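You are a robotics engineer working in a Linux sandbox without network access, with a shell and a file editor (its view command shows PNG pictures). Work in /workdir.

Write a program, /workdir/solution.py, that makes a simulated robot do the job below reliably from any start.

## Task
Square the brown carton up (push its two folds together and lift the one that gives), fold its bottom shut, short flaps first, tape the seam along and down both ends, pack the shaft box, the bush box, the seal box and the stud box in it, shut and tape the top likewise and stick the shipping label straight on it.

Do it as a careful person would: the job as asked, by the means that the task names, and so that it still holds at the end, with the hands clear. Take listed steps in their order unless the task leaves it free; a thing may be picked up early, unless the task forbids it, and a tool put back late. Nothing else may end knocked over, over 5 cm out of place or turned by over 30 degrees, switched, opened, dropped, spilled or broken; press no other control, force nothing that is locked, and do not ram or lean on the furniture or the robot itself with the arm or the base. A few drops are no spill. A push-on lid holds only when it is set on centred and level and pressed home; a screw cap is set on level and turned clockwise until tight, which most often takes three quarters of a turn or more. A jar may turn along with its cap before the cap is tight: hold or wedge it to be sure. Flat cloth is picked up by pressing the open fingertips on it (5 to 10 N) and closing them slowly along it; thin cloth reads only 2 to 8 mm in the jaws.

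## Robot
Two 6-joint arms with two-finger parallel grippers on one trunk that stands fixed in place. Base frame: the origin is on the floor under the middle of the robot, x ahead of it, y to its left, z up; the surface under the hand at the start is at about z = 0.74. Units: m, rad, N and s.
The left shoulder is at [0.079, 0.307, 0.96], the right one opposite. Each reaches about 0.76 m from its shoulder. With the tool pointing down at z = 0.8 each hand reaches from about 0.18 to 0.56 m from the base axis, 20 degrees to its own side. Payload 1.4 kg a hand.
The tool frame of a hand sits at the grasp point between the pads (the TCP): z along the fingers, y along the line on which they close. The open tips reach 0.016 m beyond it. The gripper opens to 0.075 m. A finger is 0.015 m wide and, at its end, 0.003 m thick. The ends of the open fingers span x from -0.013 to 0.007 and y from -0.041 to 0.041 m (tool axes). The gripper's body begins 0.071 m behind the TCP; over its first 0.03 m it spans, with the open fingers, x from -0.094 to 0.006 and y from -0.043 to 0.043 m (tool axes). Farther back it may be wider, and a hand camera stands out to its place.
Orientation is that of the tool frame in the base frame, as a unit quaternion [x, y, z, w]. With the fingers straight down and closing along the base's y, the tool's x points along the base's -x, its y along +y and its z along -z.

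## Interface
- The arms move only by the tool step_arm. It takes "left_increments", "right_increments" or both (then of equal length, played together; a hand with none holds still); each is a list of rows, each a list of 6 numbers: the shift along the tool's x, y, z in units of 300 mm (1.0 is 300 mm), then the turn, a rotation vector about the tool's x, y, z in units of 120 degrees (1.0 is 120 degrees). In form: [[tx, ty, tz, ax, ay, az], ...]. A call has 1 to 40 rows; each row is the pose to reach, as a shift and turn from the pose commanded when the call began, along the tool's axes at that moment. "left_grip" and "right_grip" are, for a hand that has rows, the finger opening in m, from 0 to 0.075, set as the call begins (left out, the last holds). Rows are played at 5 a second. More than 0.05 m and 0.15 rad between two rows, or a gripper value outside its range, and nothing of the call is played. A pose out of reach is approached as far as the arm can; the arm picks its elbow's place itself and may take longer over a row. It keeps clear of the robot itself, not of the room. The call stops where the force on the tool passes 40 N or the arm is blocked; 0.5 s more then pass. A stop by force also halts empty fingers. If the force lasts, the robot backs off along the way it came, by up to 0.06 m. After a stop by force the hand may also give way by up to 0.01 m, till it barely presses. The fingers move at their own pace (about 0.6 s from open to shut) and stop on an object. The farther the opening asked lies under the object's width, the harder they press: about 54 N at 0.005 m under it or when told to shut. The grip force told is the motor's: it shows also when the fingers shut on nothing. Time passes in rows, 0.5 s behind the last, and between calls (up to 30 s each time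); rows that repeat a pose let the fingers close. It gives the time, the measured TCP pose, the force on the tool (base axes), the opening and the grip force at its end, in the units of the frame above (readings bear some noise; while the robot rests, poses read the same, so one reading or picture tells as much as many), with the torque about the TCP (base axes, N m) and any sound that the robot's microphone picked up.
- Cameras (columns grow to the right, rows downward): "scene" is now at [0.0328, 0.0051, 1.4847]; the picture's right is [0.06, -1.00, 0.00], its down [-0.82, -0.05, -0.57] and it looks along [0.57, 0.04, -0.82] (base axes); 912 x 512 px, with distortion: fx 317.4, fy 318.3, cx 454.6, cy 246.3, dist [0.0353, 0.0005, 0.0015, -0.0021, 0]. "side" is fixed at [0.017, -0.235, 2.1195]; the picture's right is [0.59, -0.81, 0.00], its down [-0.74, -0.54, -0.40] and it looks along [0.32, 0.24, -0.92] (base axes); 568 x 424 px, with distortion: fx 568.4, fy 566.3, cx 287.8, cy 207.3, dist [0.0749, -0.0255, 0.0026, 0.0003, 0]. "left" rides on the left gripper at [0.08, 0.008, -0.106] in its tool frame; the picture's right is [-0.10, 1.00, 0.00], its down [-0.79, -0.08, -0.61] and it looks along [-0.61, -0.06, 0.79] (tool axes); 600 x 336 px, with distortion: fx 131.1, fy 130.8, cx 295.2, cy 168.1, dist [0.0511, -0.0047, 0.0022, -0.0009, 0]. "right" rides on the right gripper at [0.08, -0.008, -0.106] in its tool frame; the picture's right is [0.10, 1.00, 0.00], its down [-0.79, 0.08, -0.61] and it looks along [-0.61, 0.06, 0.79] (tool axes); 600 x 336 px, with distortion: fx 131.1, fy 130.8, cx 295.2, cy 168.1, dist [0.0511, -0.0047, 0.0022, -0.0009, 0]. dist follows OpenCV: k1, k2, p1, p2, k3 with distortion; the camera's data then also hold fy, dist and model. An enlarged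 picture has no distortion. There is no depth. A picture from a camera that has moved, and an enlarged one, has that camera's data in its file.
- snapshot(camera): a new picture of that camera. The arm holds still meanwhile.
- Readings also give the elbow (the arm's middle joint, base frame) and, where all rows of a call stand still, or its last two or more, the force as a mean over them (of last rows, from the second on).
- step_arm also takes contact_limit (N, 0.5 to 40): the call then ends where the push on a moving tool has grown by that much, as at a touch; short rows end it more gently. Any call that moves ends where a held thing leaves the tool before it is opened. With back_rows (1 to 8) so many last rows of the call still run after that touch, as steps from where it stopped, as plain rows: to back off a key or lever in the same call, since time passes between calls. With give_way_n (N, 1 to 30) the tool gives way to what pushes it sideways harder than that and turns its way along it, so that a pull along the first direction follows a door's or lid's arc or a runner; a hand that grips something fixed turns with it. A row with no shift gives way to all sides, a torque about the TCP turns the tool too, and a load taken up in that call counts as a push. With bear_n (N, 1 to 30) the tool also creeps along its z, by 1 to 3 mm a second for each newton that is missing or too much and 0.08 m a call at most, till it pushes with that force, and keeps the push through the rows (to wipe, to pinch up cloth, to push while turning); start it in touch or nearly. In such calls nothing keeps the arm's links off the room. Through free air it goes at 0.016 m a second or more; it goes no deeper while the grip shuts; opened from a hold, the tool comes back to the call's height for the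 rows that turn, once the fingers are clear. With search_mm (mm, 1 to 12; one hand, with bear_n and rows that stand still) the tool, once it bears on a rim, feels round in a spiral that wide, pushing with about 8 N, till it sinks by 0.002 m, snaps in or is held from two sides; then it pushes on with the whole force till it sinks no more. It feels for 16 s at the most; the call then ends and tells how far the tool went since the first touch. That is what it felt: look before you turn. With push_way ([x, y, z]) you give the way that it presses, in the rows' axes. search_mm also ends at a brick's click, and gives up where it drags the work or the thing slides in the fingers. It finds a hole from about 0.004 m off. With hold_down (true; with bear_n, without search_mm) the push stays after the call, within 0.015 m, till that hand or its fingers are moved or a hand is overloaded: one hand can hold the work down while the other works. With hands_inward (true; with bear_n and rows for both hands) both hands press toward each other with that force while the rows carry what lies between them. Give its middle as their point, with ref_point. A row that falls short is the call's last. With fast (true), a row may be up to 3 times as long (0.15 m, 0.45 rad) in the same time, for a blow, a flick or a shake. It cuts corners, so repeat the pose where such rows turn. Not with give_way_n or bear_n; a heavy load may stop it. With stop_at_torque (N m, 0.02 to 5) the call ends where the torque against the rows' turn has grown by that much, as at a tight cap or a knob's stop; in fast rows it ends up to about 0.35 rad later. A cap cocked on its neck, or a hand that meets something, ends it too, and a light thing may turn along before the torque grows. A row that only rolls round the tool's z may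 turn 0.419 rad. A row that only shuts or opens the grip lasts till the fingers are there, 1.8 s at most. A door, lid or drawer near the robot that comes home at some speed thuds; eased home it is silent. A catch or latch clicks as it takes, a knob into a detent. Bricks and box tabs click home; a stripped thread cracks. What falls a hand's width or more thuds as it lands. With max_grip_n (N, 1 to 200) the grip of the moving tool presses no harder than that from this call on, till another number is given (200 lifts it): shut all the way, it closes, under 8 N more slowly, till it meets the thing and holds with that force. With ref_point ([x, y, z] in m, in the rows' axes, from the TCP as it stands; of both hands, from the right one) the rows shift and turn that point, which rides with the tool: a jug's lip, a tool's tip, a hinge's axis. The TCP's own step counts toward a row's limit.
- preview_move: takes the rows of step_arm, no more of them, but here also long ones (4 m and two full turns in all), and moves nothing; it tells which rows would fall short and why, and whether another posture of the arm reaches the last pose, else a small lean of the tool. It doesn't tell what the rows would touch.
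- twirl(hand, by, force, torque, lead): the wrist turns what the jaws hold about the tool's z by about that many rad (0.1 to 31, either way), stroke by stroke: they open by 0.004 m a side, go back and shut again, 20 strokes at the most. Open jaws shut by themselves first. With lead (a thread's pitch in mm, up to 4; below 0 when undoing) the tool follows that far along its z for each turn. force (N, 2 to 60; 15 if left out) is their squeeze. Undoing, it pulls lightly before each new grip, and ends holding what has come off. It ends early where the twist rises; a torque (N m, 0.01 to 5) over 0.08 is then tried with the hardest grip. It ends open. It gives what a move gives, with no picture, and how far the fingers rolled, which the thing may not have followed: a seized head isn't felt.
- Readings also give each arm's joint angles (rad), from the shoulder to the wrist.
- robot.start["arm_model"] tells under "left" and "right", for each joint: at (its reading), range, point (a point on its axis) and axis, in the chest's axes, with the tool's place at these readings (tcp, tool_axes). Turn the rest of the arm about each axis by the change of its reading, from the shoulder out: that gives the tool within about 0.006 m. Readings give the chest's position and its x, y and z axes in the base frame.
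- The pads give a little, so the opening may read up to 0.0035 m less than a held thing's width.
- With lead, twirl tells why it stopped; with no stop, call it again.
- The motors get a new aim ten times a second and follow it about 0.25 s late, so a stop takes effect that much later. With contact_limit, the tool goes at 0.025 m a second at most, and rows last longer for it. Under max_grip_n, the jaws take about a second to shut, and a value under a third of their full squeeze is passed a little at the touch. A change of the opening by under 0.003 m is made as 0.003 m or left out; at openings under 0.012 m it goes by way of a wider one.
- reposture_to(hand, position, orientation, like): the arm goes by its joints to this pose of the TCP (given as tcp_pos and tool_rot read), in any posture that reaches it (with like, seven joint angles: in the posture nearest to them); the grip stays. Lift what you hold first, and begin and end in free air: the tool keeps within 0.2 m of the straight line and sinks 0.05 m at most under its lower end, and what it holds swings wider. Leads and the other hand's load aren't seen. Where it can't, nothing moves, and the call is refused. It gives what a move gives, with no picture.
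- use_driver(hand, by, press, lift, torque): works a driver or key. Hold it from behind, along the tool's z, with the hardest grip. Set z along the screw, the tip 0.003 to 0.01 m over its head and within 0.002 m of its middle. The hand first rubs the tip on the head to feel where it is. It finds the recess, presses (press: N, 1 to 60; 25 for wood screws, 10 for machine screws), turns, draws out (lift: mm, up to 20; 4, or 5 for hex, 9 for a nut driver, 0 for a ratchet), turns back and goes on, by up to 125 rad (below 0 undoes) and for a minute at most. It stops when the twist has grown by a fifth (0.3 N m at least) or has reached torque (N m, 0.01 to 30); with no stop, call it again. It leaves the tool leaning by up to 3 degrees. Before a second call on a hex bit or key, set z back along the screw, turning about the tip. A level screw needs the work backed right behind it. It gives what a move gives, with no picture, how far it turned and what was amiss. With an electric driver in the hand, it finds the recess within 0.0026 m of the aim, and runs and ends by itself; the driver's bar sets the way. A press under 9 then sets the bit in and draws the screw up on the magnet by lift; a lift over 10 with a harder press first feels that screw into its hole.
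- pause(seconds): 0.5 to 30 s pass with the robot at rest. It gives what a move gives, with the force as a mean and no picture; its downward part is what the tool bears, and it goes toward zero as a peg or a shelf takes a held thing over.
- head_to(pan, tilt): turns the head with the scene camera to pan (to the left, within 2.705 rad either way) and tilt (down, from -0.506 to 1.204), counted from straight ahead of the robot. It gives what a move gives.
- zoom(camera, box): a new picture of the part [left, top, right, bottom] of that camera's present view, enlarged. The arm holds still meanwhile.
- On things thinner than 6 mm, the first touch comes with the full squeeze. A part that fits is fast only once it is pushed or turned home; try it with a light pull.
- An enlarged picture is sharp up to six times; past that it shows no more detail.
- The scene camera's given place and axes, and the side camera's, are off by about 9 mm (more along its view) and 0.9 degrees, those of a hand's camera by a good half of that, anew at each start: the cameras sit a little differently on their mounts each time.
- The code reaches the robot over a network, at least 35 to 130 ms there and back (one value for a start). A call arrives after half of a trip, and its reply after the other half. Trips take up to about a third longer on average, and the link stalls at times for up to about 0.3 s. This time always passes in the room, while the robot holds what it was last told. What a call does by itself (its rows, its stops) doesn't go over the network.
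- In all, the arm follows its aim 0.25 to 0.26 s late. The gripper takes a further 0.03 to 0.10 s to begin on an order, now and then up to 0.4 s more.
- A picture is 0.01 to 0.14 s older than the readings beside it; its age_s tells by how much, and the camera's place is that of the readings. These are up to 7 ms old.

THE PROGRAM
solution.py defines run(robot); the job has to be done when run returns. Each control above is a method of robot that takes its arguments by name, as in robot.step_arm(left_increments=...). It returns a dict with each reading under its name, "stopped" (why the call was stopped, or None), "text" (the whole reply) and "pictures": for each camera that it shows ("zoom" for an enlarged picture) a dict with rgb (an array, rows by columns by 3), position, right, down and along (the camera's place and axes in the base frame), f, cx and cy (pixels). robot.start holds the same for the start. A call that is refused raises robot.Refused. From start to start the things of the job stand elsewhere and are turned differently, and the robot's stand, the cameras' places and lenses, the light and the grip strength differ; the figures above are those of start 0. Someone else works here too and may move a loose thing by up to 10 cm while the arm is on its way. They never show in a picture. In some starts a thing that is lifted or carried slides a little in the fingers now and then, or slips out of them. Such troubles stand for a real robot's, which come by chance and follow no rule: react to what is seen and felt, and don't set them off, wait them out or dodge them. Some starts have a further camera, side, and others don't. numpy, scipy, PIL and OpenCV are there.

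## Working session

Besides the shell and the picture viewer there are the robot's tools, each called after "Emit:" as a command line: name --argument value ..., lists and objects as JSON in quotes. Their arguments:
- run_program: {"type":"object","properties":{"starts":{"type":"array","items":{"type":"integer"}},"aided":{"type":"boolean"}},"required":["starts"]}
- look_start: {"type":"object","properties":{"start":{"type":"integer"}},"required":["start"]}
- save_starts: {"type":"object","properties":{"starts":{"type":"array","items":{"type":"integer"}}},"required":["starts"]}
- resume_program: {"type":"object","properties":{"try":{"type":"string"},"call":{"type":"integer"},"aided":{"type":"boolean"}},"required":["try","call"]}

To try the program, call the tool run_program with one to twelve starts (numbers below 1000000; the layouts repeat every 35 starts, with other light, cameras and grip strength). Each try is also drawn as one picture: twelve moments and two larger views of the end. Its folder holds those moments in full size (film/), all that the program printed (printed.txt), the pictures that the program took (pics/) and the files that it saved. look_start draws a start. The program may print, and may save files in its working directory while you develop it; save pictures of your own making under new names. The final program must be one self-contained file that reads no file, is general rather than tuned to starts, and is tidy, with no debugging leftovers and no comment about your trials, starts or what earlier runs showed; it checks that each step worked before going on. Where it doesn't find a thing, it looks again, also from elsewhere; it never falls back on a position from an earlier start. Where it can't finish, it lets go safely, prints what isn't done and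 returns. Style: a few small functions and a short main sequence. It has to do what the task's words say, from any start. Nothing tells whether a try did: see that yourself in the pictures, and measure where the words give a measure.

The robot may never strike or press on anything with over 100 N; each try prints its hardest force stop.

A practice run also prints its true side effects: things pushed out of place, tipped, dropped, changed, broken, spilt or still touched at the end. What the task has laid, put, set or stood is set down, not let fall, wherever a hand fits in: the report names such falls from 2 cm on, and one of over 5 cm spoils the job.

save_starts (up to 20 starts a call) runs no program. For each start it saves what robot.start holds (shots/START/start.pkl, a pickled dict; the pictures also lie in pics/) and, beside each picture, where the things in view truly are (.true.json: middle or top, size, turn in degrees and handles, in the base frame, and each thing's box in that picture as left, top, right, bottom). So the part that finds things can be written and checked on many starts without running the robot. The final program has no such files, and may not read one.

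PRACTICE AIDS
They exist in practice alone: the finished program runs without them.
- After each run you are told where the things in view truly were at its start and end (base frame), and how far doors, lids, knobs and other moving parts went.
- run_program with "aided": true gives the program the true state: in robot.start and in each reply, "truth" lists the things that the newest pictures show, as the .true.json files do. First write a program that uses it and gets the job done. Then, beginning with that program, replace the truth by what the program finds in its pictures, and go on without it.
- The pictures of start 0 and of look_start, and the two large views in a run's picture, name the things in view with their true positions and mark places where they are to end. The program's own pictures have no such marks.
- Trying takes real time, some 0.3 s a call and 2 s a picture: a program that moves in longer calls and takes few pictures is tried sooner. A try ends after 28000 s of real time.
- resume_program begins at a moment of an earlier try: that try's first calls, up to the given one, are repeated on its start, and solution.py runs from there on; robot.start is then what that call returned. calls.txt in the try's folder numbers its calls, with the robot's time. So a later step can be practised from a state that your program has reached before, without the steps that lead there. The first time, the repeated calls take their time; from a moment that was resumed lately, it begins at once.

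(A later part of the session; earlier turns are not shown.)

```bash
cd /workdir; sed -n 318,403p src/e_job.py; sed -n 700,1000p src/e_job.py
```

```text
    """The right hand with its upper fingertip in the middle of the fold; at angle 0 the lower one is on the table."""
    reach = (jaws / 2 + 0.003) * np.sqrt(0.5)
    return at_fold(C, 'right', fold_at(angle) + [0, -0.002 - reach - out, reach - 0.006])


def meet_folds(rig, C, jaws):
    """Stands the left fingertip on the table as a stop and pushes the carton up to it; C is where it then lies."""
    poses = {'left': at_fold(C, 'left', LEFT_FOLD, 38), 'right': nudge(C, jaws, 0, 0.03)}
    for hand, T in poses.items():
        rig.travel(hand, moved(T, 0.035 * Z), jaws * (hand == 'right'))
    rig.track({hand: moved(T, 0.012 * Z) for hand, T in poses.items()}, cap=3)
    rig.move({hand: [T, pushing(hand, T, -(7 if hand == 'left' else 3) * Z)] for hand, T in poses.items()}, 0.008)
    hover = (rig.at('right')[2, 3] - poses['right'][2, 3] + 0.002) * Z
    rig.track({'right': [moved(nudge(C, jaws, 0, out), hover) for out in (0.03, 0.015)]}, cap=2, step=0.008)
    log('hover', hover[2], rig.at('right')[2, 3] - poses['right'][2, 3] - hover[2], tip_of(rig.at('left'))[2])
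    return rig.move(squeeze(C, moved(nudge(C, jaws, 0), hover), fold_at(0), 10, lift=0), 0.006)


def press_folds(rig, C, jaws, stages):
    steps = [squeeze(C, nudge(C, jaws, angle), fold_at(angle), force) for angle, force in stages]
    rig.move({hand: [step[hand] for step in steps] for hand in HANDS}, 0.008)


def crack_open(rig, C, jaws):
    """Pushes the folds together and lifts the right one, which gives; False if the carton stayed flat."""
    if not meet_folds(rig, C, jaws):
        return False
    before = span(rig)
    for stages in (((2, 24), (2, 24), (5, 24), (5, 24), (9, 22)), ((16, 16), (22, 12), (27, 10))):
        press_folds(rig, C, jaws, stages)
        log('crack', true_shear(rig), round(1000 * (span(rig) - before), 1))
        if span(rig) < before - 0.025:
            return False
    for stages in (((33, 8.5), (40, 7.5)), ((50, 7), (60, 6.5))):
        if span(rig) > before - 0.005:
            press_folds(rig, C, jaws, ((20, 4), (5, 2)))
            return False
        press_folds(rig, C, jaws, stages)
        log('crack', true_shear(rig), round(1000 * (span(rig) - before), 1))
    return True


def cradle(C, angle, out=0.0):
    """The right jaws, open by JAWS, astride the right fold."""
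    below = max(angle, 45)
    lower = JAWS * np.sqrt(0.5) / np.sin(np.radians(below)) * turn(X, -below) @ Y
    return at_fold(C, 'right', fold_at(angle) + lower + JAWS / 2 * turn(X, -45) @ Z - out * Y)


def lift_fold(rig, C, angles):
    """Lifts the fold in the right jaws through these angles; False if the carton does not follow."""
    steps = [squeeze(C, cradle(C, a), fold_at(a), np.interp(a, [10, 22, 30, 45, 60, 90], [18, 14, 11.5, 8.5, 6.5, 4.5]),
                     np.interp(a, [10, 30, 75, 105], [38, 45, 45, 62])) for a in angles]
    rig.insist({hand: [step[hand] for step in steps] for hand in HANDS}, 0.009, {'right': JAWS})
    log('lift', angles[-1], true_shear(rig), rig.at('right')[:3, 3] - cradle(C, angles[-1])[:3, 3], tip_of(rig.at('left')) - put(C, LEFT_FOLD), round(span(rig), 3))
    if span(rig) < np.linalg.norm(LEFT_FOLD - fold_at(angles[-1])) + 0.03:
        return True
    rig.insist({'right': [cradle(C, a) for a in np.linspace(angles[-1], 10, 6)]}, 0.012)
    rig.grip('right', 0.07)
    rig.insist({'right': cradle(C, 10, 0.07)}, 0.012)
    return False


def take_fold(rig, C, shear):
    """Stands the left fingertip down as a stop and lifts the fold of a carton that is ajar already."""
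    stop, angle = at_fold(C, 'left', LEFT_FOLD, 38), max(13, shear)
    rig.travel('left', moved(stop, 0.035 * Z), 0)
    rig.move({'left': [stop, pushing('left', stop, -7 * Z)]}, 0.008)
    rig.travel('right', cradle(C, angle, 0.07), 0.07)
    rig.move({'right': [cradle(C, angle, 0.05), cradle(C, angle, RUN_UP[1])]}, 0.012)
    rig.grip('right', JAWS)
    return all(lift_fold(rig, C, (a,)) for a in (14, 22, 30, 45, 60) if a > shear)


def square_up(rig):
    """Opens the carton and bends it past square, so that it springs back to square."""
    for jaws in (0.007, 0.01, 0.004, 0.007, 0.01, None):
        C, shear = find_tube(rig)
        if abs(shear - 90) < 12:
            return C @ pose(-WIDTH * np.cos(np.radians(shear)) * Y)
        if jaws is None or shear > 90:
            raise Trouble('the carton could not be squared')
        C = (place_flat(rig) if shear < 15 else C) @ pose(RUN_UP)
        opened = crack_open(rig, C, jaws) if shear < 5.5 else take_fold(rig, C, shear)
        if opened and all(lift_fold(rig, C, angles) for angles in ((75,), (90, 105), (120,), (130,))):
            rig.call('pause', seconds=30)
        if rig.flaps['far'] < 25 or not near(C, rig.places[end + ' taping'], 0.045, 15):
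            C = swing_to(rig, end, rig.places[end + ' taping'])
        if min(rig.flaps['far'], rig.flaps['near']) > 40:
            return note(rig, 'carton', C, end + ' ajar')
        if tries < 3:
            bend_long_flaps(rig, C, end, {'left': rig.flaps['far'], 'right': rig.flaps['near']}, tries > 0)
            rig.retire()
    raise Trouble('the long flaps would not stay down')


# ---------------------------------------------------------------- taping

def gun_on(C, end, along, up, tilt):
    """The right hand's pose with the roller's middle at this place on the seam's plane."""
    R = turn(X, tilt) @ np.column_stack([-Z, -Y, -X])
    return C @ pose([0, along, CREASE[end] + 0.0035 + up] - R @ ROLLER, R) @ TAPING_GRASP


def press_on(C, end, across, along, R, up=0.0):
    return C @ tip([across, along, CREASE[end] + 0.0035 + up], R)


# The fingertips grip only while they stand within some 40 degrees of square to the card.
FIRST_HOLD = (0, 0.088, aim(-90, 34))
STROKE = ((-0.165, -0.06, -3), (-0.162, 0.035, -3), (0, 0.012, -25), (0.12, 0.012, -48), (0.152, 0.018, -48),
          (0.137, -0.065, -48), (0.15, -0.06, -20))


def side_hold(rig, C, end):
    """The room that the left hand has while the gun goes down the left end, and how it best holds the carton then."""
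    def room(hold):
        left = arm_balls('left', joints('left', press_on(C, end, *hold)), hand_balls(0))
        return min(0.015, clearance(left, [], arm)[0] - 0.028, clearance(left, [], gun)[0]) - 0.07 * hold[1]

    q = np.array([joints('right', gun_on(C, end, *at)) for at in STROKE[2:]])
    arm, gun = (arm_balls('right', q, balls).reshape(-1, 4) for balls in (hand_balls(0.022), balls_of('gun', np.linalg.inv(TAPING_GRASP))))
    holds = [(0.06, along, aim(*angles)) for along in (0, 0.04, 0.08)
             for angles in ((-90, 25, -22), (-90, 15, -28), (-110, 28, -18), (-135, 33, -8), (-160, 34, 0))]
    holds = [hold for hold in holds if rig.rate('left', [press_on(C, end, *hold, up) for up in (0, 0.05)], ('carton', *BOXES)) > 0.01]
    return highest(holds, room)


def taping_place(rig, end, station):
    def score(C):
        ignore = ('carton', 'table', 'gun') + tuple(BOXES)
        hold = press_on(C, end, *FIRST_HOLD)
        spare = min(0.025, standing_room(rig, C, 0.1),
                    rig.rate('right', [gun_on(C, end, *at) for at in STROKE], ignore, 0.022, balls_of('gun', np.linalg.inv(TAPING_GRASP))),
                    0.2 * pinch_hold(end, 1, [(C, 0)])[0], rig.rate('left', [pushing('left', hold, -14 * Z), moved(hold, 0.085 * Z)], ignore, 0.055))
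        if spare < -0.005:
            return spare
        return min(spare, long_flap_azimuth(rig, C, end, ignore)[0], side_hold(rig, C, end)[0]) + 0.1 * spare + 0.002 * (1 - gap(C, station)[1])

    return best(spots(np.arange(0.36, 0.52, 0.03), np.arange(-0.09, 0.07, 0.03), (45, 53, 60, 67)), score, -0.005)


def hold_down(rig, C, end, hold, stages, push):
    """Presses on the top with both left fingers, through stages of height and opening, and gives the hand's pose."""
    rig.travel('left', press_on(C, end, *hold, stages[0][0]), stages[0][1])
    for up, opening in stages[1:]:
        rig.track({'left': press_on(C, end, *hold, up)}, cap=12, grip={'left': opening})
    rig.move({'left': pushing('left', press_on(C, end, *hold, 0.003), C[:3, :3] @ push)}, 0.01)
    log('hold', tip_of(rig.at('left'))[2] - C[2, 3] - CREASE[end] - 0.0035, rig.force('left'), flaps(truth(rig)))
    return press_on(C, end, *hold, 0.003)


class Stroke:
    """The roller's run over the carton; what it touches and what the camera sees tell how far, in the gun's frame, it is off its readings."""

    def __init__(self, rig, C, end):
        self.rig, self.C, self.end = rig, C, end
        self.error, self.doubt = np.zeros(3), 0.015 ** 2 * np.eye(3)
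        self.sag, self.pull, self.across, self.brace = np.zeros(6), np.zeros(3), 0.0, None

    def seam(self):
        return moved(self.C, (CREASE[self.end] + 0.0035) * Z)

    def gun(self):
        return self.rig.at('right') @ np.linalg.inv(TAPING_GRASP)

    def place(self):
        """Where the roller's middle is, across, along and above the seam."""
        return put(np.linalg.inv(self.seam()) @ self.gun(), ROLLER + self.error)

    def amends(self):
        """The move that undoes the error; a large one across means that the gun has turned in the jaws, so the hand turns back."""
        excess = self.error[2] - np.clip(self.error[2], -0.02, 0.02)
        return pose(ROLLER, turn(Y, np.clip(np.degrees(excess / (ROLLER - HANDLE)[0]), -10, 10))) @ pose(-ROLLER - self.error)

    def learn(self, ways, point, drift=0.0):
        """Takes in that the roller's middle lies level with the point in each of these ways, in which it may have drifted so far."""
        ways = np.atleast_2d(ways) @ self.gun()[:3, :3]
        self.doubt += 0.004 ** 2 * np.eye(3) + drift ** 2 * ways.T @ ways
        gain = self.doubt @ ways.T @ np.linalg.inv(ways @ self.doubt @ ways.T + 0.002 ** 2 * np.eye(len(ways)))
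        self.error += gain @ ways @ (put(np.linalg.inv(self.gun()), point) - ROLLER - self.error)
        self.doubt -= gain @ ways @ self.doubt

    def sight(self, least=0.42):
        found = find_roller(self.rig, put(self.seam(), self.place()), least)
        if found is not None:
            self.learn(*found)

    def roll(self, along, up, tilt, push=(0, 0), tries=1, step=0.01):
        """Runs the roller to this place, pushing along and up with these forces and pulling as the tape asks.

        The left hand, if it braces the carton, takes up half of the push along."""
        free, R = np.r_[0, push] == 0, self.C[:3, :3]
        gun = moved(gun_on(self.C, self.end, along, up, tilt), self.across * R[:, 0]) @ np.linalg.inv(TAPING_GRASP) @ self.amends()
        T, q = gun @ TAPING_GRASP, joints('right', gun @ TAPING_GRASP)
        J = R.T @ jacobian('right', q, put(gun, ROLLER))
        for _ in range(tries):
            self.pull *= free
            lead = J.T @ (self.pull + np.r_[0, push]) / STIFFNESS + lead_for('right', T, 4.5 * Z, put(gun, [0.03, 0, 0.029]))
            goals = {'right': tool('right', q + lead + self.sag)}
            if self.brace is not None:
                goals['left'] = pushing('left', self.brace, R @ [0, 1.5 - push[0] / 2, -14])
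            self.rig.insist(goals, step)
            miss = free * ([self.across, along, up] - self.place())
            self.pull = np.clip(self.pull + 0.7 * np.linalg.solve(J / STIFFNESS @ J.T, miss), -9, 9)
            log('roll', (along, up, tilt), push, roller_report(self.rig, self.C, self.end), 'est', (self.place() * 1000).round(), 'pull', self.pull.round(1), self.rig.heard[-12:])
            if np.linalg.norm(miss) < 0.004:
                break
        return T

    def settle(self, *at):
        """Goes to a place in free air and learns how far the arm sags there."""
        T = self.roll(*at, step=0.02)
        self.sag += 0.8 * (joints('right', T) - joints('right', self.rig.at('right')))
        self.pull = np.zeros(3)

    def touch(self, along, up, tilt, push):
        """Bears on the carton and learns where its face is."""
        self.roll(along, up, tilt, push)
        k = 1 if push[0] else 2
        if abs(self.place()[k] - (along, up)[k - 1]) > 0.036:
            raise Trouble('the roller missed the carton')
        self.learn(self.C[:3, k], put(self.seam(), [0, along, up]), 0.008)
        self.roll(along, self.place()[2] if k == 1 else up, tilt, push)


WALL = LENGTH + 0.0145   # where the roller's middle is as it bears on an end wall


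def bring_gun(rig, end):
    """Holds the long flaps down with the left hand and brings the gun over the carton's right end."""
    take_gun(rig, TAPING_GRASP)
    C = find_carton(rig, end + ' ajar')
    hold = (np.clip(-rig.astray, -0.011, 0.011), *FIRST_HOLD[1:])
    hold_down(rig, C, end, hold, ((0.085, 0.075), (0.048, 0.075), (0.034, 0.073), (0.024, 0.063), (0.014, 0.056), (0.005, 0.051)), [0, -3, -14])
    C = find_held_carton(rig, end + ' shut')
    rig.travel('right', gun_on(C, end, -0.15, 0.05, -3), step=0.035)
    return Stroke(rig, C, end)


def tape_right_end(rig, stroke):
    """Rolls up the right end, and again a little aside if the tape is not heard to unwind."""
    for stroke.across in (0.005, 0.016, -0.008):
        stroke.settle(-0.16, 0.03, -3)
        stroke.sight()
        stroke.roll(-0.163, -0.064, -3, tries=2, step=0.02)
        stroke.touch(-WALL, -0.064, -3, (7, 0))
        for up in (-0.04, -0.016):
            stroke.roll(-WALL, up, -3, (7, 0))
        if 'rip' in rig.heard:
            break
        stroke.pull = np.zeros(3)
        stroke.roll(-0.16, -0.016, -3)
    stroke.across = 0.0
    stroke.roll(-WALL, 0.028, -3, tries=3)
    stroke.sight()
    stroke.roll(-0.109, 0.028, -3, tries=4)


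def tape_seam(rig, stroke):
    """Rolls along the seam; half way the left hand makes room and holds the carton by its far flap."""
    stroke.touch(-0.109, 0.0125, -3, (0, -7))
    stroke.sight()
    for along, tilt in ((-0.08, -6), (-0.05, -10), (-0.02, -15)):
        stroke.roll(along, 0.0125, tilt, (0, -7))
    rig.shift(left=0.05 * Z)
    stroke.brace = hold_down(rig, stroke.C, stroke.end, side_hold(rig, stroke.C, stroke.end)[1], ((0.04, 0), (0.01, 0)), [0, 1.5, -14])
    stroke.C = find_held_carton(rig, stroke.end + ' shut')
    for along, tilt in ((0.02, -28), (0.05, -40), (0.08, -48)):
        stroke.sight(0.62)
        stroke.roll(along, 0.0125, tilt, (0, -7))
    stroke.touch(0.09, 0.0125, -48, (0, -7))
    stroke.sight(0.62)
    stroke.roll(0.113, 0.0125, -48, (0, -7), tries=2)


def tape_left_end(rig, stroke):
    """Rolls down the left end and tips the gun until its blade is heard to cut."""
    stroke.across = -0.006
    stroke.roll(0.152, 0.018, -48, tries=3)
    stroke.roll(0.15, -0.013, -48, tries=3)
    stroke.touch(WALL, -0.013, -48, (-7, 0))
    stroke.C, rig.heard = find_held_carton(rig, stroke.end + ' shut'), ''
    stroke.roll(WALL, -0.04, -48, (-7, 0), tries=2)
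    for tilt, force in ((-20, 5), (-14, 8), (-8, 9)):
        stroke.roll(WALL, -0.064, -48, (-7, 0), tries=2)
        stroke.roll(WALL, -0.064, tilt, (-force, 0))
        if 'snap' in rig.heard:
            return
    log('NOT CUT')


def lay_tape(rig, end):
    """Lays one strip up the right end, along the seam and down the left end, and cuts it."""
    stroke, rig.heard = persist(rig, lambda: bring_gun(rig, end)), ''
    tape_right_end(rig, stroke)
    tape_seam(rig, stroke)
    log('seam', rig.heard.count('rip'), rig.heard.count('snap'))
    tape_left_end(rig, stroke)
    stroke.pull = np.zeros(3)
    stroke.roll(0.15, -0.06, -25, step=0.015)
    stroke.brace = None
    rig.shift(left=0.05 * Z)
    rig.retire('left')
    stroke.roll(0.165, -0.055, -25, step=0.015)
    stroke.roll(0.17, 0.04, -35, step=0.02)
    log('taped', rig.heard.count('rip'), rig.heard.count('snap'), flaps(truth(rig)))


def tape(rig, end):
    """Tapes the carton, after bringing it back to its place if an earlier strip has dragged it off."""
    place = rig.places[end + ' taping']
    if not near(rig.places['carton'], place, 0.06, 20):
        if rig.shape == end + ' shut':
            slide_shut(rig, rig.shape, place, lambda C, tries: near(C, place, 0.03, 10))
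        else:
            fold_long_flaps(rig, end)
    lay_tape(rig, end)
    park_gun(rig)
    if not is_taped(rig, end):
        raise Trouble('the tape did not stay on all the way')


def drag_shut(rig, C, goal):
    """Slides the taped carton, which has just been seen, toward the goal."""
    height, back = (2 * WIDTH + 0.003, 0.03) if rig.shape == 'tipped' else (CREASE[rig.shape.split()[0]] + 0.003, -0.06)
    points = {hand: [[x, y * SIGN[hand], height] for x, y in ((0, 0.1), (back, 0.095), (back, 0.06), (back, 0.03))] for hand in HANDS}
    drag(rig, C, goal, points, 7 + 2 * (rig.shape == 'top shut'))


def slide_shut(rig, shape, goal, serves):
    """Slides the taped carton toward the goal until its place serves."""
    for tries in range(5):
        C = find_carton(rig, shape)
        if serves(C, tries):
            return C
        drag_shut(rig, C, goal)
    raise Trouble('the carton could not be slid into place')


def stand_upright(rig):
    """Brings the carton, taped at the bottom, to the station and turns it by two quarters; each time it is seen how it has come to lie."""
    def serves(C, tries):
        return turn_plan(rig, 2, C, station)[0] > 0.001 - 0.003 * tries or near(C, station, 0.012, 4)

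    station = rig.places['station']
    for _ in range(7):
        shape = how_it_lies(rig)
        if shape == 'top open':
            return find_carton(rig, shape)
        if shape == 'bottom shut':
            turn_over(rig, 2, slide_shut(rig, shape, station, serves), 'tipped')
        elif can_turn(rig, 3, find_carton(rig, shape), -0.015):
            turn_over(rig, 3, rig.places['carton'], 'top open')
        else:
            drag_shut(rig, rig.places['carton'], station)
    raise Trouble('the carton could not be stood upright')


# ---------------------------------------------------------------- the boxes

def box_grasp(name, azimuth, lean, along=0.0):
    return pose([along, 0, max(0.021, BOXES[name][2] - 0.016)], aim(azimuth, lean))


def work_space(rig):
    """The blocks that the carton will sweep and the balls of the left hand, as far as they come near the table."""
    F, S, A, B, T = (rig.places[name] for name in ('carton', 'squaring', 'station', 'bench', 'bottom taping'))
    blocks = [flat_room(between(F, S, s)) for s in (0, 0.5, 1)]
    blocks += [block(between(C, T, s), [-0.115, -0.15, 0], [0.115, 0.15, 0.2]) for s in (0, 0.5, 1) for C in (A, B)]
    blocks += [block(S, [-0.145, 0, 0], [0.145, 0.19, 0.2]), block(A, [-0.16, -0.15, 0], [0.16, 0.15, 0.2]),
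               block(B, [0, -0.3, 0], [0.45, 0.17, 0.2])]
    poses = [at_fold(S, 'left', LEFT_FOLD + out * Y, lean) for out in (0, 0.03) for lean in (45, 62)]
    for number, start in ((1, S), (2, A), (3, A)):
        roll = turn_plan(rig, number, start, A, tuple(BOXES))[1].get('left', -60)
        poses += [clamp(C, 'left', p, a + roll, out) for C, p, a in quarter_turn(number, start, A) for out in (0, 0.03)]
    balls = arm_balls('left', np.array([joints('left', T) for T in poses]), hand_balls(0.04)).reshape(-1, 4) + [0, 0, 0, 0.018]
    return blocks, balls[balls[:, 2] - balls[:, 3] < TABLE + 0.05]


def stands_clear(name, place, space):
    return clearance(balls_of(name, place)[None], *space)[0]


def box_grasps(rig, name, place, leans=(0, 15, -15, 30, 45), along=0.0, least=0.003):
    """Those of the grasps with these leans that the arm can make at this place of the box, the best first."""
    grasps = [pose(R=turn(Z, flip)) @ box_grasp(name, 0, lean, along) for lean in leans for flip in (0, 180)]
```

```bash
cd /workdir; sed -n 1001,1369p src/e_job.py
```

```text
    opening = min(0.075, BOXES[name][1] + 0.03)
    rated = [(rig.rate('left', [moved(place @ G, up * Z) for up in (0.005, 0.065)], (name,), opening), G) for G in grasps]
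    return [G for spare, G in sorted(rated, key=lambda pair: -min(pair[0], 0.008)) if spare > least]


def packing_grasps(rig, name, place, least=0.003):
    return box_grasps(rig, name, place, PACKING[name][2:3], PACKING[name][3], least)


def is_free(rig, name, place, room):
    balls = balls_of(name, moved(place, 0.005 * Z))
    return on_table(rig, balls) > min(0.02, on_table(rig, balls_of(name, rig.places[name]))) and clearance(balls[None], rig.obstacles((name, 'table')))[0] > room


def carry_box(rig, name, space):
    """Takes a box to the nearest free place outside the space, if possible lying so that it can be packed from there."""
    B = rig.places[name]
    grasps = box_grasps(rig, name, B)
    places = spots(np.arange(0.2, 0.66, 0.025), np.arange(0.25, 0.74, 0.025), (0, -30, 30, -60, -90)) if grasps else []
    places = sorted((T for T in places if stands_clear(name, T, space) > 0.004 and gap(T, B)[0] > 0.022), key=lambda T: gap(T, B)[0])
    for ready in (True, False):
        for place in places:
            if is_free(rig, name, place, 0.022) and (not ready or packing_grasps(rig, name, place, 0.007)):
                for G in grasps:
                    P = place @ pose(R=turn(Z, 180 * (G[0, 0] > 0)))
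                    if rig.rate('left', [moved(P @ G, up * Z) for up in (0.005, 0.065)], (name,), 0.075) > 0.004:
                        if pick(rig, 'left', name, G, BOXES[name][1], 15):
                            set_down(rig, 'left', P)
                        return True
    return False


def slide_box(rig, name, place, T):
    """Slides a box to the place with the fingertips, whose pose is T, on its top."""
    end = place @ np.linalg.inv(rig.places[name]) @ T
    slide(rig, {'left': [between(T, end, share) for share in (0, 0.2, 0.45, 0.7, 1)]}, 6, 5)


def pull_box(rig, name, space):
    """Slides a box that the jaws cannot take to where they can, or else out of the space; if possible lengthwise, lest it roll over."""
    B = rig.places[name]
    away = unit((B[:3, 3] - shoulder('left')) * [1, 1, 0])
    azimuth = np.degrees(np.arctan2(away[1], away[0]))
    edge = (0.013 - np.array(BOXES[name]) / 2) * np.clip(2 * away @ B[:3, :3], -1, 1)
    touches = [tip(put(B, share * edge + BOXES[name][2] * Z) + 0.005 * away * (roll == 0), aim(azimuth + skew, lean, roll=roll))
               for share in (0, 0.5, 1) for roll in (0, 90, -90) for skew in (0, -25, 25) for lean in (15, 25, 31, 37, 0, -12)]
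    T = best(touches, lambda T: min(0.008, rig.rate('left', [moved(T, up * Z) for up in (0.005, 0.025)], (name,))), -1)
    places = [moved(B, -distance * turn(Z, way) @ away) for distance in (0.04, 0.07, 0.1, 0.14, 0.18) for way in (0, -25, 25, -50, 50, -70, 70, -90, 90, -110, 110, -140, 140, 180)]
    places = [P for P in places if rig.rate('left', moved(T, 0.01 * Z), (name,)) > -0.004 and all(is_free(rig, name, between(B, P, s), 0.012 * s - 0.004) for s in (0.3, 0.6, 1))
              and rig.rate('left', moved(P @ np.linalg.inv(B) @ T, 0.01 * Z), (name,)) > 0.004]
    steady = [P for P in places if 0.7 * BOXES[name][2] * abs(unit(P[:3, 3] - B[:3, 3]) @ B[:3, 1]) < BOXES[name][1] / 2 - 0.005]
    ready, within_reach, aside = (lambda P: stands_clear(name, P, space) > 0.01 and packing_grasps(rig, name, P, 0.008),
                                  lambda P: box_grasps(rig, name, P, least=0.008) and not box_grasps(rig, name, B),
                                  lambda P: stands_clear(name, P, space) > 0.015 > stands_clear(name, B, space))
    for serves, among in ((ready, steady), (within_reach, steady), (ready, places), (within_reach, places), (aside, steady + places)):
        place = next(filter(serves, among), None)
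        if place is not None:
            slide_box(rig, name, place, T)
            return True
    return False


def shift_box(rig, name, space):
    """Moves a box out of the space and within reach, or else a neighbour that hinders this; False if nothing can be moved."""
    if carry_box(rig, name, space) or pull_box(rig, name, space):
        return True
    for side in (0.1, 0.19):
        zone = [block(flat(*rig.places[name][:2, 3], 0), [-0.19, -0.1, 0], [0.1, side, 0.1])]
        neighbours = [other for other in BOXES if other != name and other in rig.blocks and stands_clear(other, rig.places[other], (zone, None)) < 0]
        if any(way(rig, other, (space[0] + zone, space[1])) for way in (carry_box, pull_box) for other in neighbours):
            return True
    return False


def clear_boxes(rig, zone, space):
    """Moves the boxes that stand in the zone to outside the space, but for those that cannot be moved yet."""
    for _ in range(10):
        names = [name for name in BOXES if stands_clear(name, find(rig, name), zone) < -0.004]
        names.sort(key=lambda name: (not box_grasps(rig, name, rig.places[name]), -BOXES[name][2]))
        if not any(persist(rig, lambda: shift_box(rig, name, space)) for name in names):
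            return log('left in the way', [(name, stands_clear(name, rig.places[name], zone)) for name in names])
    raise Trouble('the boxes could not be moved out of the way')


def place_flat(rig):
    """Slides the flat carton to where it can be squared, and moves the boxes out of the way."""
    goal = rig.places['squaring'] @ pose(-RUN_UP)
    least = min(0.004, rate_squaring(rig, rig.places['squaring'], rig.places['station']) - 0.001)
    for tries in range(5):
        C, space = find_tube(rig)[0], work_space(rig)
        if gap(C, goal)[0] < 0.025 + 0.005 * tries and rate_squaring(rig, C @ pose(RUN_UP), rig.places['station']) > least - 0.003 * tries ** 2:
            clear_boxes(rig, space, space)
            return find_tube(rig)[0]
        clear_boxes(rig, (space[0][:3], None), space)
        drag(rig, C, goal, {'left': [[0, 0.04, 0.01]], 'right': [[0, -0.2, 0.01], [0, -0.15, 0.01]]}, 6)
        rig.retire('right')
    raise Trouble('the flat carton could not be slid into place')


# For each box: its place across and along the carton, the hand's lean, where along the box it grips and how it is turned.
PACKING = {'shaft box': (0.036, -0.064, 32, -0.004, -90), 'bush box': (-0.036, -0.074, 32, -0.012, -90),
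           'seal box': (0.033, 0.03, -8, 0.012, -81), 'stud box': (-0.036, 0.024, -5, 0.02, -90)}


def take_box(rig, name):
    for _ in range(6):
        grasps = packing_grasps(rig, name, find(rig, name))
        if grasps and pick(rig, 'left', name, grasps[0], BOXES[name][1], 15):
            return
        if not grasps and not shift_box(rig, name, ([block(rig.places['carton'], [-0.11, -0.3, 0], [0.11, 0.16, 0.2])], None)):
            break
    raise Trouble(f'the {name} could not be taken')


def inside(C, name, x, y, z, side, pitch=0):
    """The left hand that holds a box at this place in the carton, tilted across and along it."""
    lean, along, yaw = PACKING[name][2:]
    return C @ pose([x, y, z], turn(Y, -side) @ turn(X, -pitch) @ turn(Z, yaw)) @ box_grasp(name, 0, lean, along)


def lower_box(rig, C, name):
    """Lowers the box into the carton, tilted as far as the arm's reach asks for, and leaves it there.

    If the hand comes down on the far wall or on the box beside it, it goes down once more, a little nearer to the robot."""
    across, along, lean = PACKING[name][:3]
    above, below, pitch = (along + 0.01, along, 0) if lean > 0 else (along, along + 0.01, 20)
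    over = 0.087 - box_grasp(name, 0, 0)[2, 3]

    def tilted(x, y, z, pitch=0):
        return best([inside(C, name, x, y, z, side, pitch) for side in (0, 8, 15, 22)], lambda T: min(0.2, margin('left', T)), -0.1)

    way = [tilted(x * across, above, z, share * pitch) for x, z, share in ((0, 0.215, 1), (0, 0.14, 0.75), (0.35, over + 0.024, 0.6))]
    rig.travel('left', way[0], step=0.03)
    try:
        rig.track({'left': way}, cap=5)
        for x in (across, across - 0.007):
            rig.track({'left': [tilted(x, above, z, 0.6 * pitch) for z in (over, 0.036)]}, cap=5, tries=2)
            low = tilted(x, below, 0.016, 0.1 * pitch)
            rig.track({'left': low}, cap=4)
            rig.move({'left': moved(rig.told['left'], -0.011 * Z)}, 0.006)
            log('lowered', name, x, rig.at('left')[2, 3] - low[2, 3] + 0.009)
            if rig.at('left')[2, 3] < low[2, 3] + 0.009:
                break
        release(rig, 'left', C @ flat(across, along, -90, 0.007), 0.012)
    except Slipped as slip:
        print(slip)
    height = rig.at('left')[2, 3]
    rig.insist({'left': [T for T in (tilted(across, along, 0.05, 0.6 * pitch), way[2], way[1]) if T[2, 3] > height] + way[:1]}, 0.025)


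def pack(rig, name):
    """Puts a box into the carton; if it is then not seen in there, it is looked for on the table."""
    rig.retire('right')
    for _ in range(3):
        find_carton(rig, 'top open')
        C = on_bench(rig)
        persist(rig, lambda: (take_box(rig, name), lower_box(rig, C, name)))
        rig.blocks.pop(name, None)
        if is_packed(rig, C, name):
            return
    raise Trouble(f'the {name} is not in the carton')


# ---------------------------------------------------------------- the label

def label_grasp(pitch, skew, roll, along=-0.044, up=0.0, opening=0.0):
    """The jaws, one above the other, with the lower fingertip at this place in the label's frame."""
    return tip([along, 0, up] + opening / 2 * turn(Y, pitch) @ Z, turn(Y, pitch) @ turn(Z, skew) @ aim(0, 90, roll=roll))


def label_gap(pitch):
    """How far the lower fingertip goes below the label's free end, and the opening that keeps the upper one above it."""
    below = 0.015 * np.tan(np.radians(pitch)) + 0.014
    return below, min(0.075, (below + 0.014) / np.cos(np.radians(pitch)))


def before_label(pitch, skew, roll, along, up=0.0):
    below, opening = label_gap(pitch)
    return label_grasp(pitch, skew, roll, along, up - below, opening)


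def label_ways(rig):
    """The pitches, skews and rolls at which the right hand can take the label and has not tried to, the flattest first."""
    def reaches(way):
        poses = [F @ before_label(*way, *at) for at in ((-0.078, 0), (-0.04, 0), (-0.06, 0.07))]
        return (way not in rig.tried and rig.rate('right', poses, ('feeder', 'carton'), label_gap(way[0])[1]) > 0.005
                and rig.allows('right', moved(poses[0], [-0.011, 0.009, 0])))

    F = find_label(rig)
    ways = (next(filter(reaches, ((pitch, skew, roll) for pitch in range(10, 61, 5))), None) for skew in range(-45, 46, 15) for roll in (90, -90))
    return sorted(filter(None, ways), key=awkwardness)


def awkwardness(way):
    return max(way[0], 20) + 0.2 * abs(way[1])


def sticking_aim(rig, C, P, T, least):
    """How the left hand can press on the label at its place P while the right one holds it with the pose T; None if it cannot."""
    holding = [T, moved(T, -0.05 * P[:3, 0])]
    above = clearance(arm_balls('right', joints('right', T), hand_balls(0)), [block(C, *SHAPES['top shut'][0])])[0] > -0.002
    if above and rig.rate('right', holding + [moved(T, 0.07 * Z)], ('carton',), 0.01) > least:
        for R in (aim(azimuth, lean) for azimuth in (-40, -70, -10) for lean in (25, 45)):
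            presses = [tip(put(P, [x, 0, 0.02]), R) for x in (0.045, 0.01, -0.045)]
            if rig.rate('left', presses, ('carton',)) > least and apart(presses[:2], holding) > 0.01 + least:
                return R
    return None


def label_plan(rig, C, ways, least):
    """The first of the ways that serves for this place of the carton, the label's place, the pitch for laying it and the left hand's aim."""
    for way in ways if standing_room(rig, C, 0.1) > least else ():
        for slope in (30, 40):
            for P in (C @ flat(side * 0.045, 0, yaw, CREASE['top'] + 0.0035) for side in (-1, 1) for yaw in (90, -90)):
                R = sticking_aim(rig, C, P, P @ label_grasp(slope, *way[1:], up=0.008), least)
                if R is not None:
                    return way, P, slope, R
    return None


def place_for_label(rig, ways):
    """Slides the finished carton to where the label can be put on, and gives the plan for that."""
    def cost(C, least):
        plan = label_plan(rig, C, ways, least)
        return awkwardness(plan[0]) if plan else 200

    for least in (0.012, 0.009, 0.005, 0):
        ease, goal = highest(FINISHING, lambda C: -cost(C, least))
        if ease > -200:
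            break
    C = slide_shut(rig, 'top shut', goal, lambda C, tries: cost(C, least - 0.004 - 0.003 * tries) < min(199, 8 + 6 * tries - ease))
    return next(filter(None, (label_plan(rig, C, ways, spare) for spare in (0.008, 0.005, 0.002, -0.004, -0.017))))


def take_label(rig, *way):
    """Feels for the feeder's wall with the lower fingertip, shuts the jaws on the label clear of the feeder's lip and peels it off."""
    F, (below, opening) = find_label(rig), label_gap(way[0])
    rig.travel('right', F @ before_label(*way, -0.078, below + 0.025), opening)
    rig.track({'right': [F @ before_label(*way, *at) for at in ((-0.078, below), (-0.078, 0), (-0.078, 0), (-0.052, 0))]}, cap=3, step=0.008)
    if 'right' in rig.adrift and gap(rig.at('right'), F @ before_label(*way, -0.052))[0] > 0.015:
        raise Trouble('the hand could not come up to the label')
    rig.move({'right': moved(rig.told['right'], 0.032 * F[:3, 0])}, 0.005)
    wall = put(np.linalg.inv(F), put(rig.at('right') @ np.linalg.inv(before_label(*way, 0)), 0 * X))[0]
    log('wall', wall)
    for share in (1, 0.65, 0.3):
        rig.track({'right': F @ label_grasp(*way, wall - 0.0175, -below * share, opening * share)}, cap=3, tries=2, step=0.006, grip={'right': opening * share})
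    rig.move({'right': moved(rig.told['right'], (F @ (label_grasp(*way, up=0.002) - label_grasp(*way, up=-0.3 * below, opening=0.3 * opening)))[:3, 3])},
             0.004, grip={'right': 0}, wait=5, max_grip_n=30)
    for _ in range(2):
        if rig.opening('right') > 0.003:
            log('LIP', rig.opening('right'))
            rig.move({'right': moved(rig.told['right'], -0.005 * F[:3, 0])}, 0.004, grip={'right': 0.018}, wait=1)
            rig.grip('right', 0, 30)
    rig.insist({'right': moved(rig.told['right'], 0.1 * Z)}, 0.012)


def hold_label(rig, P, way):
    """Lays the label on its place P, drawing back so that it cannot buckle, until the camera sees it lie straight; gives where it lies."""
    stages, aimed = ((0.01, 0.1), (-0.015, 0.065), (-0.032, 0.035), (-0.044, 0.014)), P
    rig.load['right'] = np.array([[0, 0, 0.04, 0.035]])
    rig.travel('right', P @ label_grasp(*way, *stages[0]), step=0.025)
    rig.load['right'] = NOTHING
    for tries in range(4):
        rig.track({'right': [aimed @ label_grasp(*way, *at) for at in stages]}, cap=3, step=0.012)
        lies = find_laid_label(rig, P)
        if lies is not None:
            if near(lies, P, 0.008 + 0.005 * tries, 2.5 + tries):
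                return lies
            aimed = P @ between(np.eye(4), np.linalg.inv(lies) @ P, 0.8) @ np.linalg.inv(P) @ aimed
        rig.move({'right': [moved(rig.told['right'], (along + 0.044) * P[:3, 0] + (up - 0.014) * Z) for along, up in stages[::-1]]}, 0.015)
    raise Trouble('the label could not be laid straight')


def press_label(rig, P, R, places):
    """Presses the label on with the left fingertip, spot by spot; the fingertip stays on the last."""
    rows = []
    for x in places:
        T = tip(put(P, [x, 0, 0]), R)
        rows += [moved(T, 0.015 * Z), T, pushing('left', T, -6 * Z), pushing('left', T, -6.1 * Z), T, moved(T, 0.015 * Z)]
    rig.move({'left': rows[:-2]}, 0.012)


def stick_label(rig):
    """The right hand lays the label on the carton and lets go once the left one has pressed its far half on."""
    rig.retire()
    waits = not rig.tried or label_waits(rig)
    (pitch, skew, roll), P, slope, R = place_for_label(rig, label_ways(rig) if waits else rig.tried[-1:])
    log('label plan', pitch, skew, roll, P[:3, 3], yaw_of(P), slope)
    rig.retire()
    if waits:
        rig.tried.append((pitch, skew, roll))
        take_label(rig, pitch, skew, roll)
    lies = hold_label(rig, P, (slope, skew, roll))
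    rig.travel('left', tip(put(P, [0.045, 0, 0.03]), R), 0)
    press_label(rig, lies, R, (0.045, 0.025, 0.008))
    rig.grip('right', 0.012)
    rig.move({'right': moved(rig.told['right'], 0.004 * Z - 0.04 * P[:3, 0])}, 0.008)
    rig.shift(left=0.05 * Z, right=0.05 * Z - 0.01 * P[:3, 0])
    rig.places.update(label=P, pressing=pose(R=R))


def check_label(rig):
    """Where the label lies, which must be straight on the carton."""
    rig.retire()
    lies = find_laid_label(rig, rig.places['label'])
    if lies is None or not near(lies, rig.places['label'], 0.03, 8):
        raise Trouble('the label does not sit straight on the carton')
    return lies


def smooth_label(rig):
    lies, R = check_label(rig), rig.places['pressing'][:3, :3]
    rig.travel('left', tip(put(lies, [0.006, 0, 0.03]), R), 0)
    press_label(rig, lies, R, (0.006, -0.012, -0.03, -0.047))
    rig.shift(left=0.05 * Z)
    check_label(rig)


STEPS = (
    ('looking over the table', survey),
    ('readying the tape gun', ready_gun),
    ('clearing the table', lambda rig: (choose_places(rig), place_flat(rig))),
    ('squaring the carton', square_up),
    ('turning it bottom up', turn_bottom_up),
    ('folding the short bottom flaps', lambda rig: fold_short_flaps(rig, 'bottom')),
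    ('folding the long bottom flaps', lambda rig: fold_long_flaps(rig, 'bottom')),
    ('taping the bottom', lambda rig: tape(rig, 'bottom')),
    ('standing it upright', stand_upright),
    *((f'packing the {name}', lambda rig, name=name: pack(rig, name)) for name in BOXES),
    ('folding the short top flaps', lambda rig: fold_short_flaps(rig, 'top')),
    ('folding the long top flaps', lambda rig: fold_long_flaps(rig, 'top')),
    ('taping the top', lambda rig: tape(rig, 'top')),
    ('putting the tape gun back', return_gun),
    ('sticking the label on', stick_label),
    ('pressing the label down', smooth_label),
)


def let_go(rig):
    """Sets down what a hand still holds where it was taken from, and takes the hands aside."""
    try:
        for hand, name in list(rig.holds.items()):
            set_down(rig, hand, rig.places[name])
        rig.withdraw()
    except (Trouble, rig.robot.Refused) as trouble:
        print(f'The hands could not be taken clear: {trouble}.')


def attempt(rig, step):
    """Does a step; after trouble the hands are taken aside and it is begun anew, twice at the most."""
    for _ in range(2):
        try:
            return step(rig)
        except Trouble as trouble:
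            print(f'Once more: {trouble}.')
            log('RETRY', rig.n, trouble, shot(rig, f'retry{rig.n}'))
            let_go(rig)
    return step(rig)


def run(robot):
    rig = Rig(robot)
    for number, (_, step) in enumerate(STEPS):
        try:
            attempt(rig, step)
        except (Trouble, robot.Refused) as trouble:
            print(f'Gave up: {trouble}. Not done: ' + ', '.join(name for name, _ in STEPS[number:]) + '.')
            return let_go(rig)
    print('The carton is packed, taped and labelled.')
```

```bash
cd /workdir; sleep 75; cat /tmp/d1.txt /tmp/d2.txt
```

```text
label plan 20 45 90 30 | 24 t 1061 cpu 36 {'gun': 6, 'shaf': 2, 'drag': 3, 'bush': 2, 'seal': 2, 'swin': 2, 'slid': 1, 'stud': 1} (0.42,0.15,11) (0.44,0.03,4) (0.44,0.03,4) (0.42,-0.09,53)  l body -0.010 slide<slide_box
label plan 50 -45 -90 30 | 12 t 1135 cpu 39 {'gun': 6, 'seal': 2, 'drag': 6, 'shaf': 2, 'bush': 2, 'swin': 2, 'stud': 1} (0.42,0.12,5) (0.43,0.03,5) (0.43,0.03,5) (0.42,-0.09,53)  arms -0.005 insist<roll
```

```bash
cd /workdir; grep -n "def how_it_lies" -A42 src/d_see.py; grep -n "def taped_share" -B2 -A40 src/d_see.py; cat dev/vl.py; cat dev/cases.py
```

```text
619:def how_it_lies(rig):
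620-    """Which way up the carton is once its bottom is taped; where a stripe of tape is seen tells."""
621-    seams = [('tipped', [-DEPTH - 0.005, 0, WIDTH], Z), ('bottom shut', [0, 0, CREASE['bottom'] + 0.003], X)]
622-    for _ in range(2):
623-        view = look(rig, put(rig.places['carton'], 0.09 * Z), 0.27)
624-        for shape, seam, across in seams[:1 if rig.shape == 'top open' else 2]:
625-            C = LOOKS[shape].match(view, rig.places['carton'], 0.3).place
626-            on, *beside = (taped_share(view, C, line - 0.1 * Y, line + 0.1 * Y) for line in seam + np.outer((0, -0.055, 0.055), across))
627-            log('seam shares', shape, on, beside)
628-            if on > 0.75 and max(beside) < 0.6:
629-                return shape
630-        if not rig.retire():
631-            break
632-    return 'top open'
633-
634-
635-def is_packed(rig, C, name):
636-    """Whether the left hand's camera, or else the head's, sees the box inside the carton."""
637-    def sees(view):
638-        inner = view.cover(put(C, face([-0.075, -0.11, BOXES[name][2]], 0.15 * X, 0.22 * Y))[None])
639-        inner &= view.cover(put(C, face([-WIDTH, -LENGTH, CREASE['top'] + FLAP], 2 * WIDTH * X, 2 * LENGTH * Y))[None])
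640-        return (inner & view.shows(colour)).sum() > least
641-
642-    colour, least = ('reddish', 60) if name == 'stud box' else (BOX_COLOURS[name], 25)
643-    return sees(hand_view(rig, 'left')) or sees(look(rig, put(C, 0.05 * Z), 0.2))
644-
645-
646-def find_laid_label(rig, P):
647-    """Where the label lies on the carton, about at the place P; None if it is not seen there."""
648-    found = LOOKS['label'].check(rig, P, 0.4)
649-    return found.place if found.quality > 0.4 else None
650-
651-
652-def survey(rig):
653-    """Takes the arms aside and finds everything."""
654-    rig.blocks['table'] = [block(pose(), [0.15, -1, 0.6], [1.2, 1, TABLE + 0.08])]
655-    rig.retire()
656-    turn_head(rig, 0, 1.2)
657-    steep = rig.wide
658-    turn_head(rig, 0)
659-    balance(rig)
660-    calibrate(rig, [head_view(rig, steep), head_view(rig, rig.wide)])
661-    find_table(rig, head_view(rig, rig.wide))
595-
596-
597:def taped_share(view, C, start, stop):
598-    """The share of a line on the carton along which tape is seen."""
599-    pixels = view.pixels(put(C, np.linspace(start, stop, 40)[None]))
600-    return (view.sample(view.shows('orange'), pixels) > 0.5).sum() / ((view.sample(view.hidden, pixels) < 0.5).sum() + 0.1)
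601-
602-
603-def is_taped(rig, end):
604-    """Whether tape is seen all along the seam and well down the end that faces the camera."""
605-    C, top = find_carton(rig, end + ' shut'), CREASE[end] + 0.003
606-    view = look(rig, put(C, top * Z), 0.17)
607-    shares = taped_share(view, C, [0, -0.112, top], [0, 0.112, top]), taped_share(view, C, [0, LENGTH + 0.002, top - 0.012], [0, LENGTH + 0.002, top - 0.037])
608-    log('taped shares', shares)
609-    return shares[0] > 0.9 and shares[1] > 0.7
610-
611-
612-def stands_up(rig):
613-    """Whether the untaped carton looks more as if it stood than as if it lay."""
614-    C = rig.places['carton']
615-    view = look(rig, put(C, 0.09 * Z), 0.27)
616-    return LOOKS['bottom open'].match(view, C, 0.3).quality > LOOKS['tube'].match(view, C, 0.3).quality
617-
618-
619-def how_it_lies(rig):
620-    """Which way up the carton is once its bottom is taped; where a stripe of tape is seen tells."""
621-    seams = [('tipped', [-DEPTH - 0.005, 0, WIDTH], Z), ('bottom shut', [0, 0, CREASE['bottom'] + 0.003], X)]
622-    for _ in range(2):
623-        view = look(rig, put(rig.places['carton'], 0.09 * Z), 0.27)
624-        for shape, seam, across in seams[:1 if rig.shape == 'top open' else 2]:
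625-            C = LOOKS[shape].match(view, rig.places['carton'], 0.3).place
626-            on, *beside = (taped_share(view, C, line - 0.1 * Y, line + 0.1 * Y) for line in seam + np.outer((0, -0.055, 0.055), across))
627-            log('seam shares', shape, on, beside)
628-            if on > 0.75 and max(beside) < 0.6:
629-                return shape
630-        if not rig.retire():
631-            break
632-    return 'top open'
633-
634-
635-def is_packed(rig, C, name):
636-    """Whether the left hand's camera, or else the head's, sees the box inside the carton."""
637-    def sees(view):
import sys; sys.path.insert(0,'/workdir/dev')
exec(open('/workdir/dev/lib.py').read())
exec('def true_tube' + open('/workdir/dev/aid.py').read().split('def true_tube')[1].split('def need')[0])
from cases import cases
import os, time
class Replay(Rig):
    """gives a stored picture for any look"""
    def __init__(s):
        s.blocks={}; s.places={}; s.holds={}; s.load={h:NOTHING for h in HANDS}; s.mount=np.eye(4); s.grey=np.zeros(3); s.now={}; s.head=(0,1.05); s.missed={}
    def use(s,c):
        s.c=c; s.hands=c[4]
        for h in HANDS: s.now[h+'_opening']=c[4][h][1]
        s.load['right']=balls_of('gun',np.linalg.inv(TAPING_GRASP)) if 0.018<c[4]['right'][1]<0.026 else NOTHING
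    def at(s,h): return s.hands[h][0]
    def call(s,name,**k): return {'pictures':{'scene':s.c[2],'zoom':s.c[2]}}
    def retire(s,*a): raise Trouble('retire')
def draw(view,rgb,faces,col=(255,0,0),seen=True):
    P=edge_pieces(faces); ok=in_sight(view,P,faces) if seen else np.ones(len(P),bool); im=np.ascontiguousarray(rgb).copy()
    for a,b in view.pixels(P[ok]): cv2.line(im,tuple(np.int32(a*16)),tuple(np.int32(b*16)),col,1,cv2.LINE_AA,4)
    return im
def sheet(ims,cols,scale,fn='/workdir/v/a.png'):
    ims=[cv2.resize(i,None,fx=scale,fy=scale,interpolation=cv2.INTER_AREA) for i in ims]; h=max(i.shape[0] for i in ims); w=max(i.shape[1] for i in ims)
    S=np.zeros((h*-(-len(ims)//cols),w*cols,3),np.uint8)
    for k,i in enumerate(ims): S[k//cols*h:k//cols*h+i.shape[0],k%cols*w:k%cols*w+i.shape[1]]=i
    Image.fromarray(S).save(fn)
def text(im,s): return cv2.putText(np.ascontiguousarray(im),s,(5,28),0,0.9,(255,255,0),2)
RUNS=[d.split('/')[3] for d in sorted(glob.glob('/workdir/runs/*/cases.pk')) if int(d.split('/')[3][:3])>=76]
def keep_match(*a): global LAST; LAST=a; return ''
log=lambda *a: None
def true_pose(x): return flat(*x['centre'][:2], x['yaw'])
def grey_of(pic):
    v=View(pic); L=np.log(cv2.GaussianBlur(np.float32(pic['rgb']),(0,0),1.1)+2); T=np.dstack([0*L[...,0],-np.diff(L)])
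    return np.median(T[v.cover(face([0.05,-0.15,0.89],0.08*X,0.3*Y)[None])],0)
def truth_of(c):
    """(looks name, true pose) of a case"""
    n,t=c[0],c[3]
    if n in BOXES: return n,true_pose(t[n])
    if n=='gun': return n,true_pose(t['red tape gun'])
    if n=='feeder': x=t['shipping label']; return 'label',flat(*x['centre'][:2],x['yaw']+90,0.815)
    if n in ('flat','lying','shear','tipped') or n.split()[0] in CREASE:
        f=true_tube(t); C=flat(*f['c'][:2],np.degrees(np.arctan2(-f['l'][0],f['l'][1])))
        if n.split()[0] in CREASE: return n if 'shut' in n else n.split()[0],C
        return 'tipped' if n=='tipped' else 'tube',C@pose([0,0.087*np.cos(np.radians(f['s'])),0])
    return None,None
def keep_plate(*a): global PL; PL=a
def ground_error(pic,A,B):
    """how far points seen through mount A land from where mount B has them"""
    a,b=View(pic,A),View(pic,B); P=np.array([[.45,0,.74],[.45,0,.93],[.6,.45,.77],[.3,.4,.77],[.45,-.3,.77],[.35,-.5,.81]])
    d=((P-b.eye[:3,3])@b.eye[:3,:3])@a.eye[:3,:3].T; Q=a.eye[:3,3]+d*((P[:,2]-a.eye[2,3])/d[:,2])[:,None]; return (Q-P)[:,:2]*1000
def calibrated(run):
    cs=cases(run); s=int(run[9:]); rig=Replay(); c=[c for c in cs if c[0]=='head 0 1.05'][0]; rig.wide=c[2]; balance(rig)
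    rig.use(c)
    rig.views=[head_view(rig,[c for c in cs if c[0]=='head 0 1.2'][0][2]),head_view(rig,c[2])]; calibrate(rig,rig.views); return rig,cs
class Robot0:
    def __init__(s,st): s.start=st
import pickle, sys, glob
from PIL import Image
def cases(run):
    out = []
    with open(f'/workdir/runs/{run}/cases.pk', 'rb') as f:
        while True:
            try: out.append(pickle.load(f))
            except EOFError: return out
if __name__ == '__main__':
    files = []
    for a in sys.argv[1:]:
        run, calls = a.split(':')
        for c in cases(run):
            if str(c[1]) in calls.split(',') or c[0] in calls.split(','):
                fn = f'/tmp/c_{run}_{c[1]}.png'; Image.fromarray(c[2]['rgb']).save(fn); files.append(fn)
    print(' '.join(files))
```

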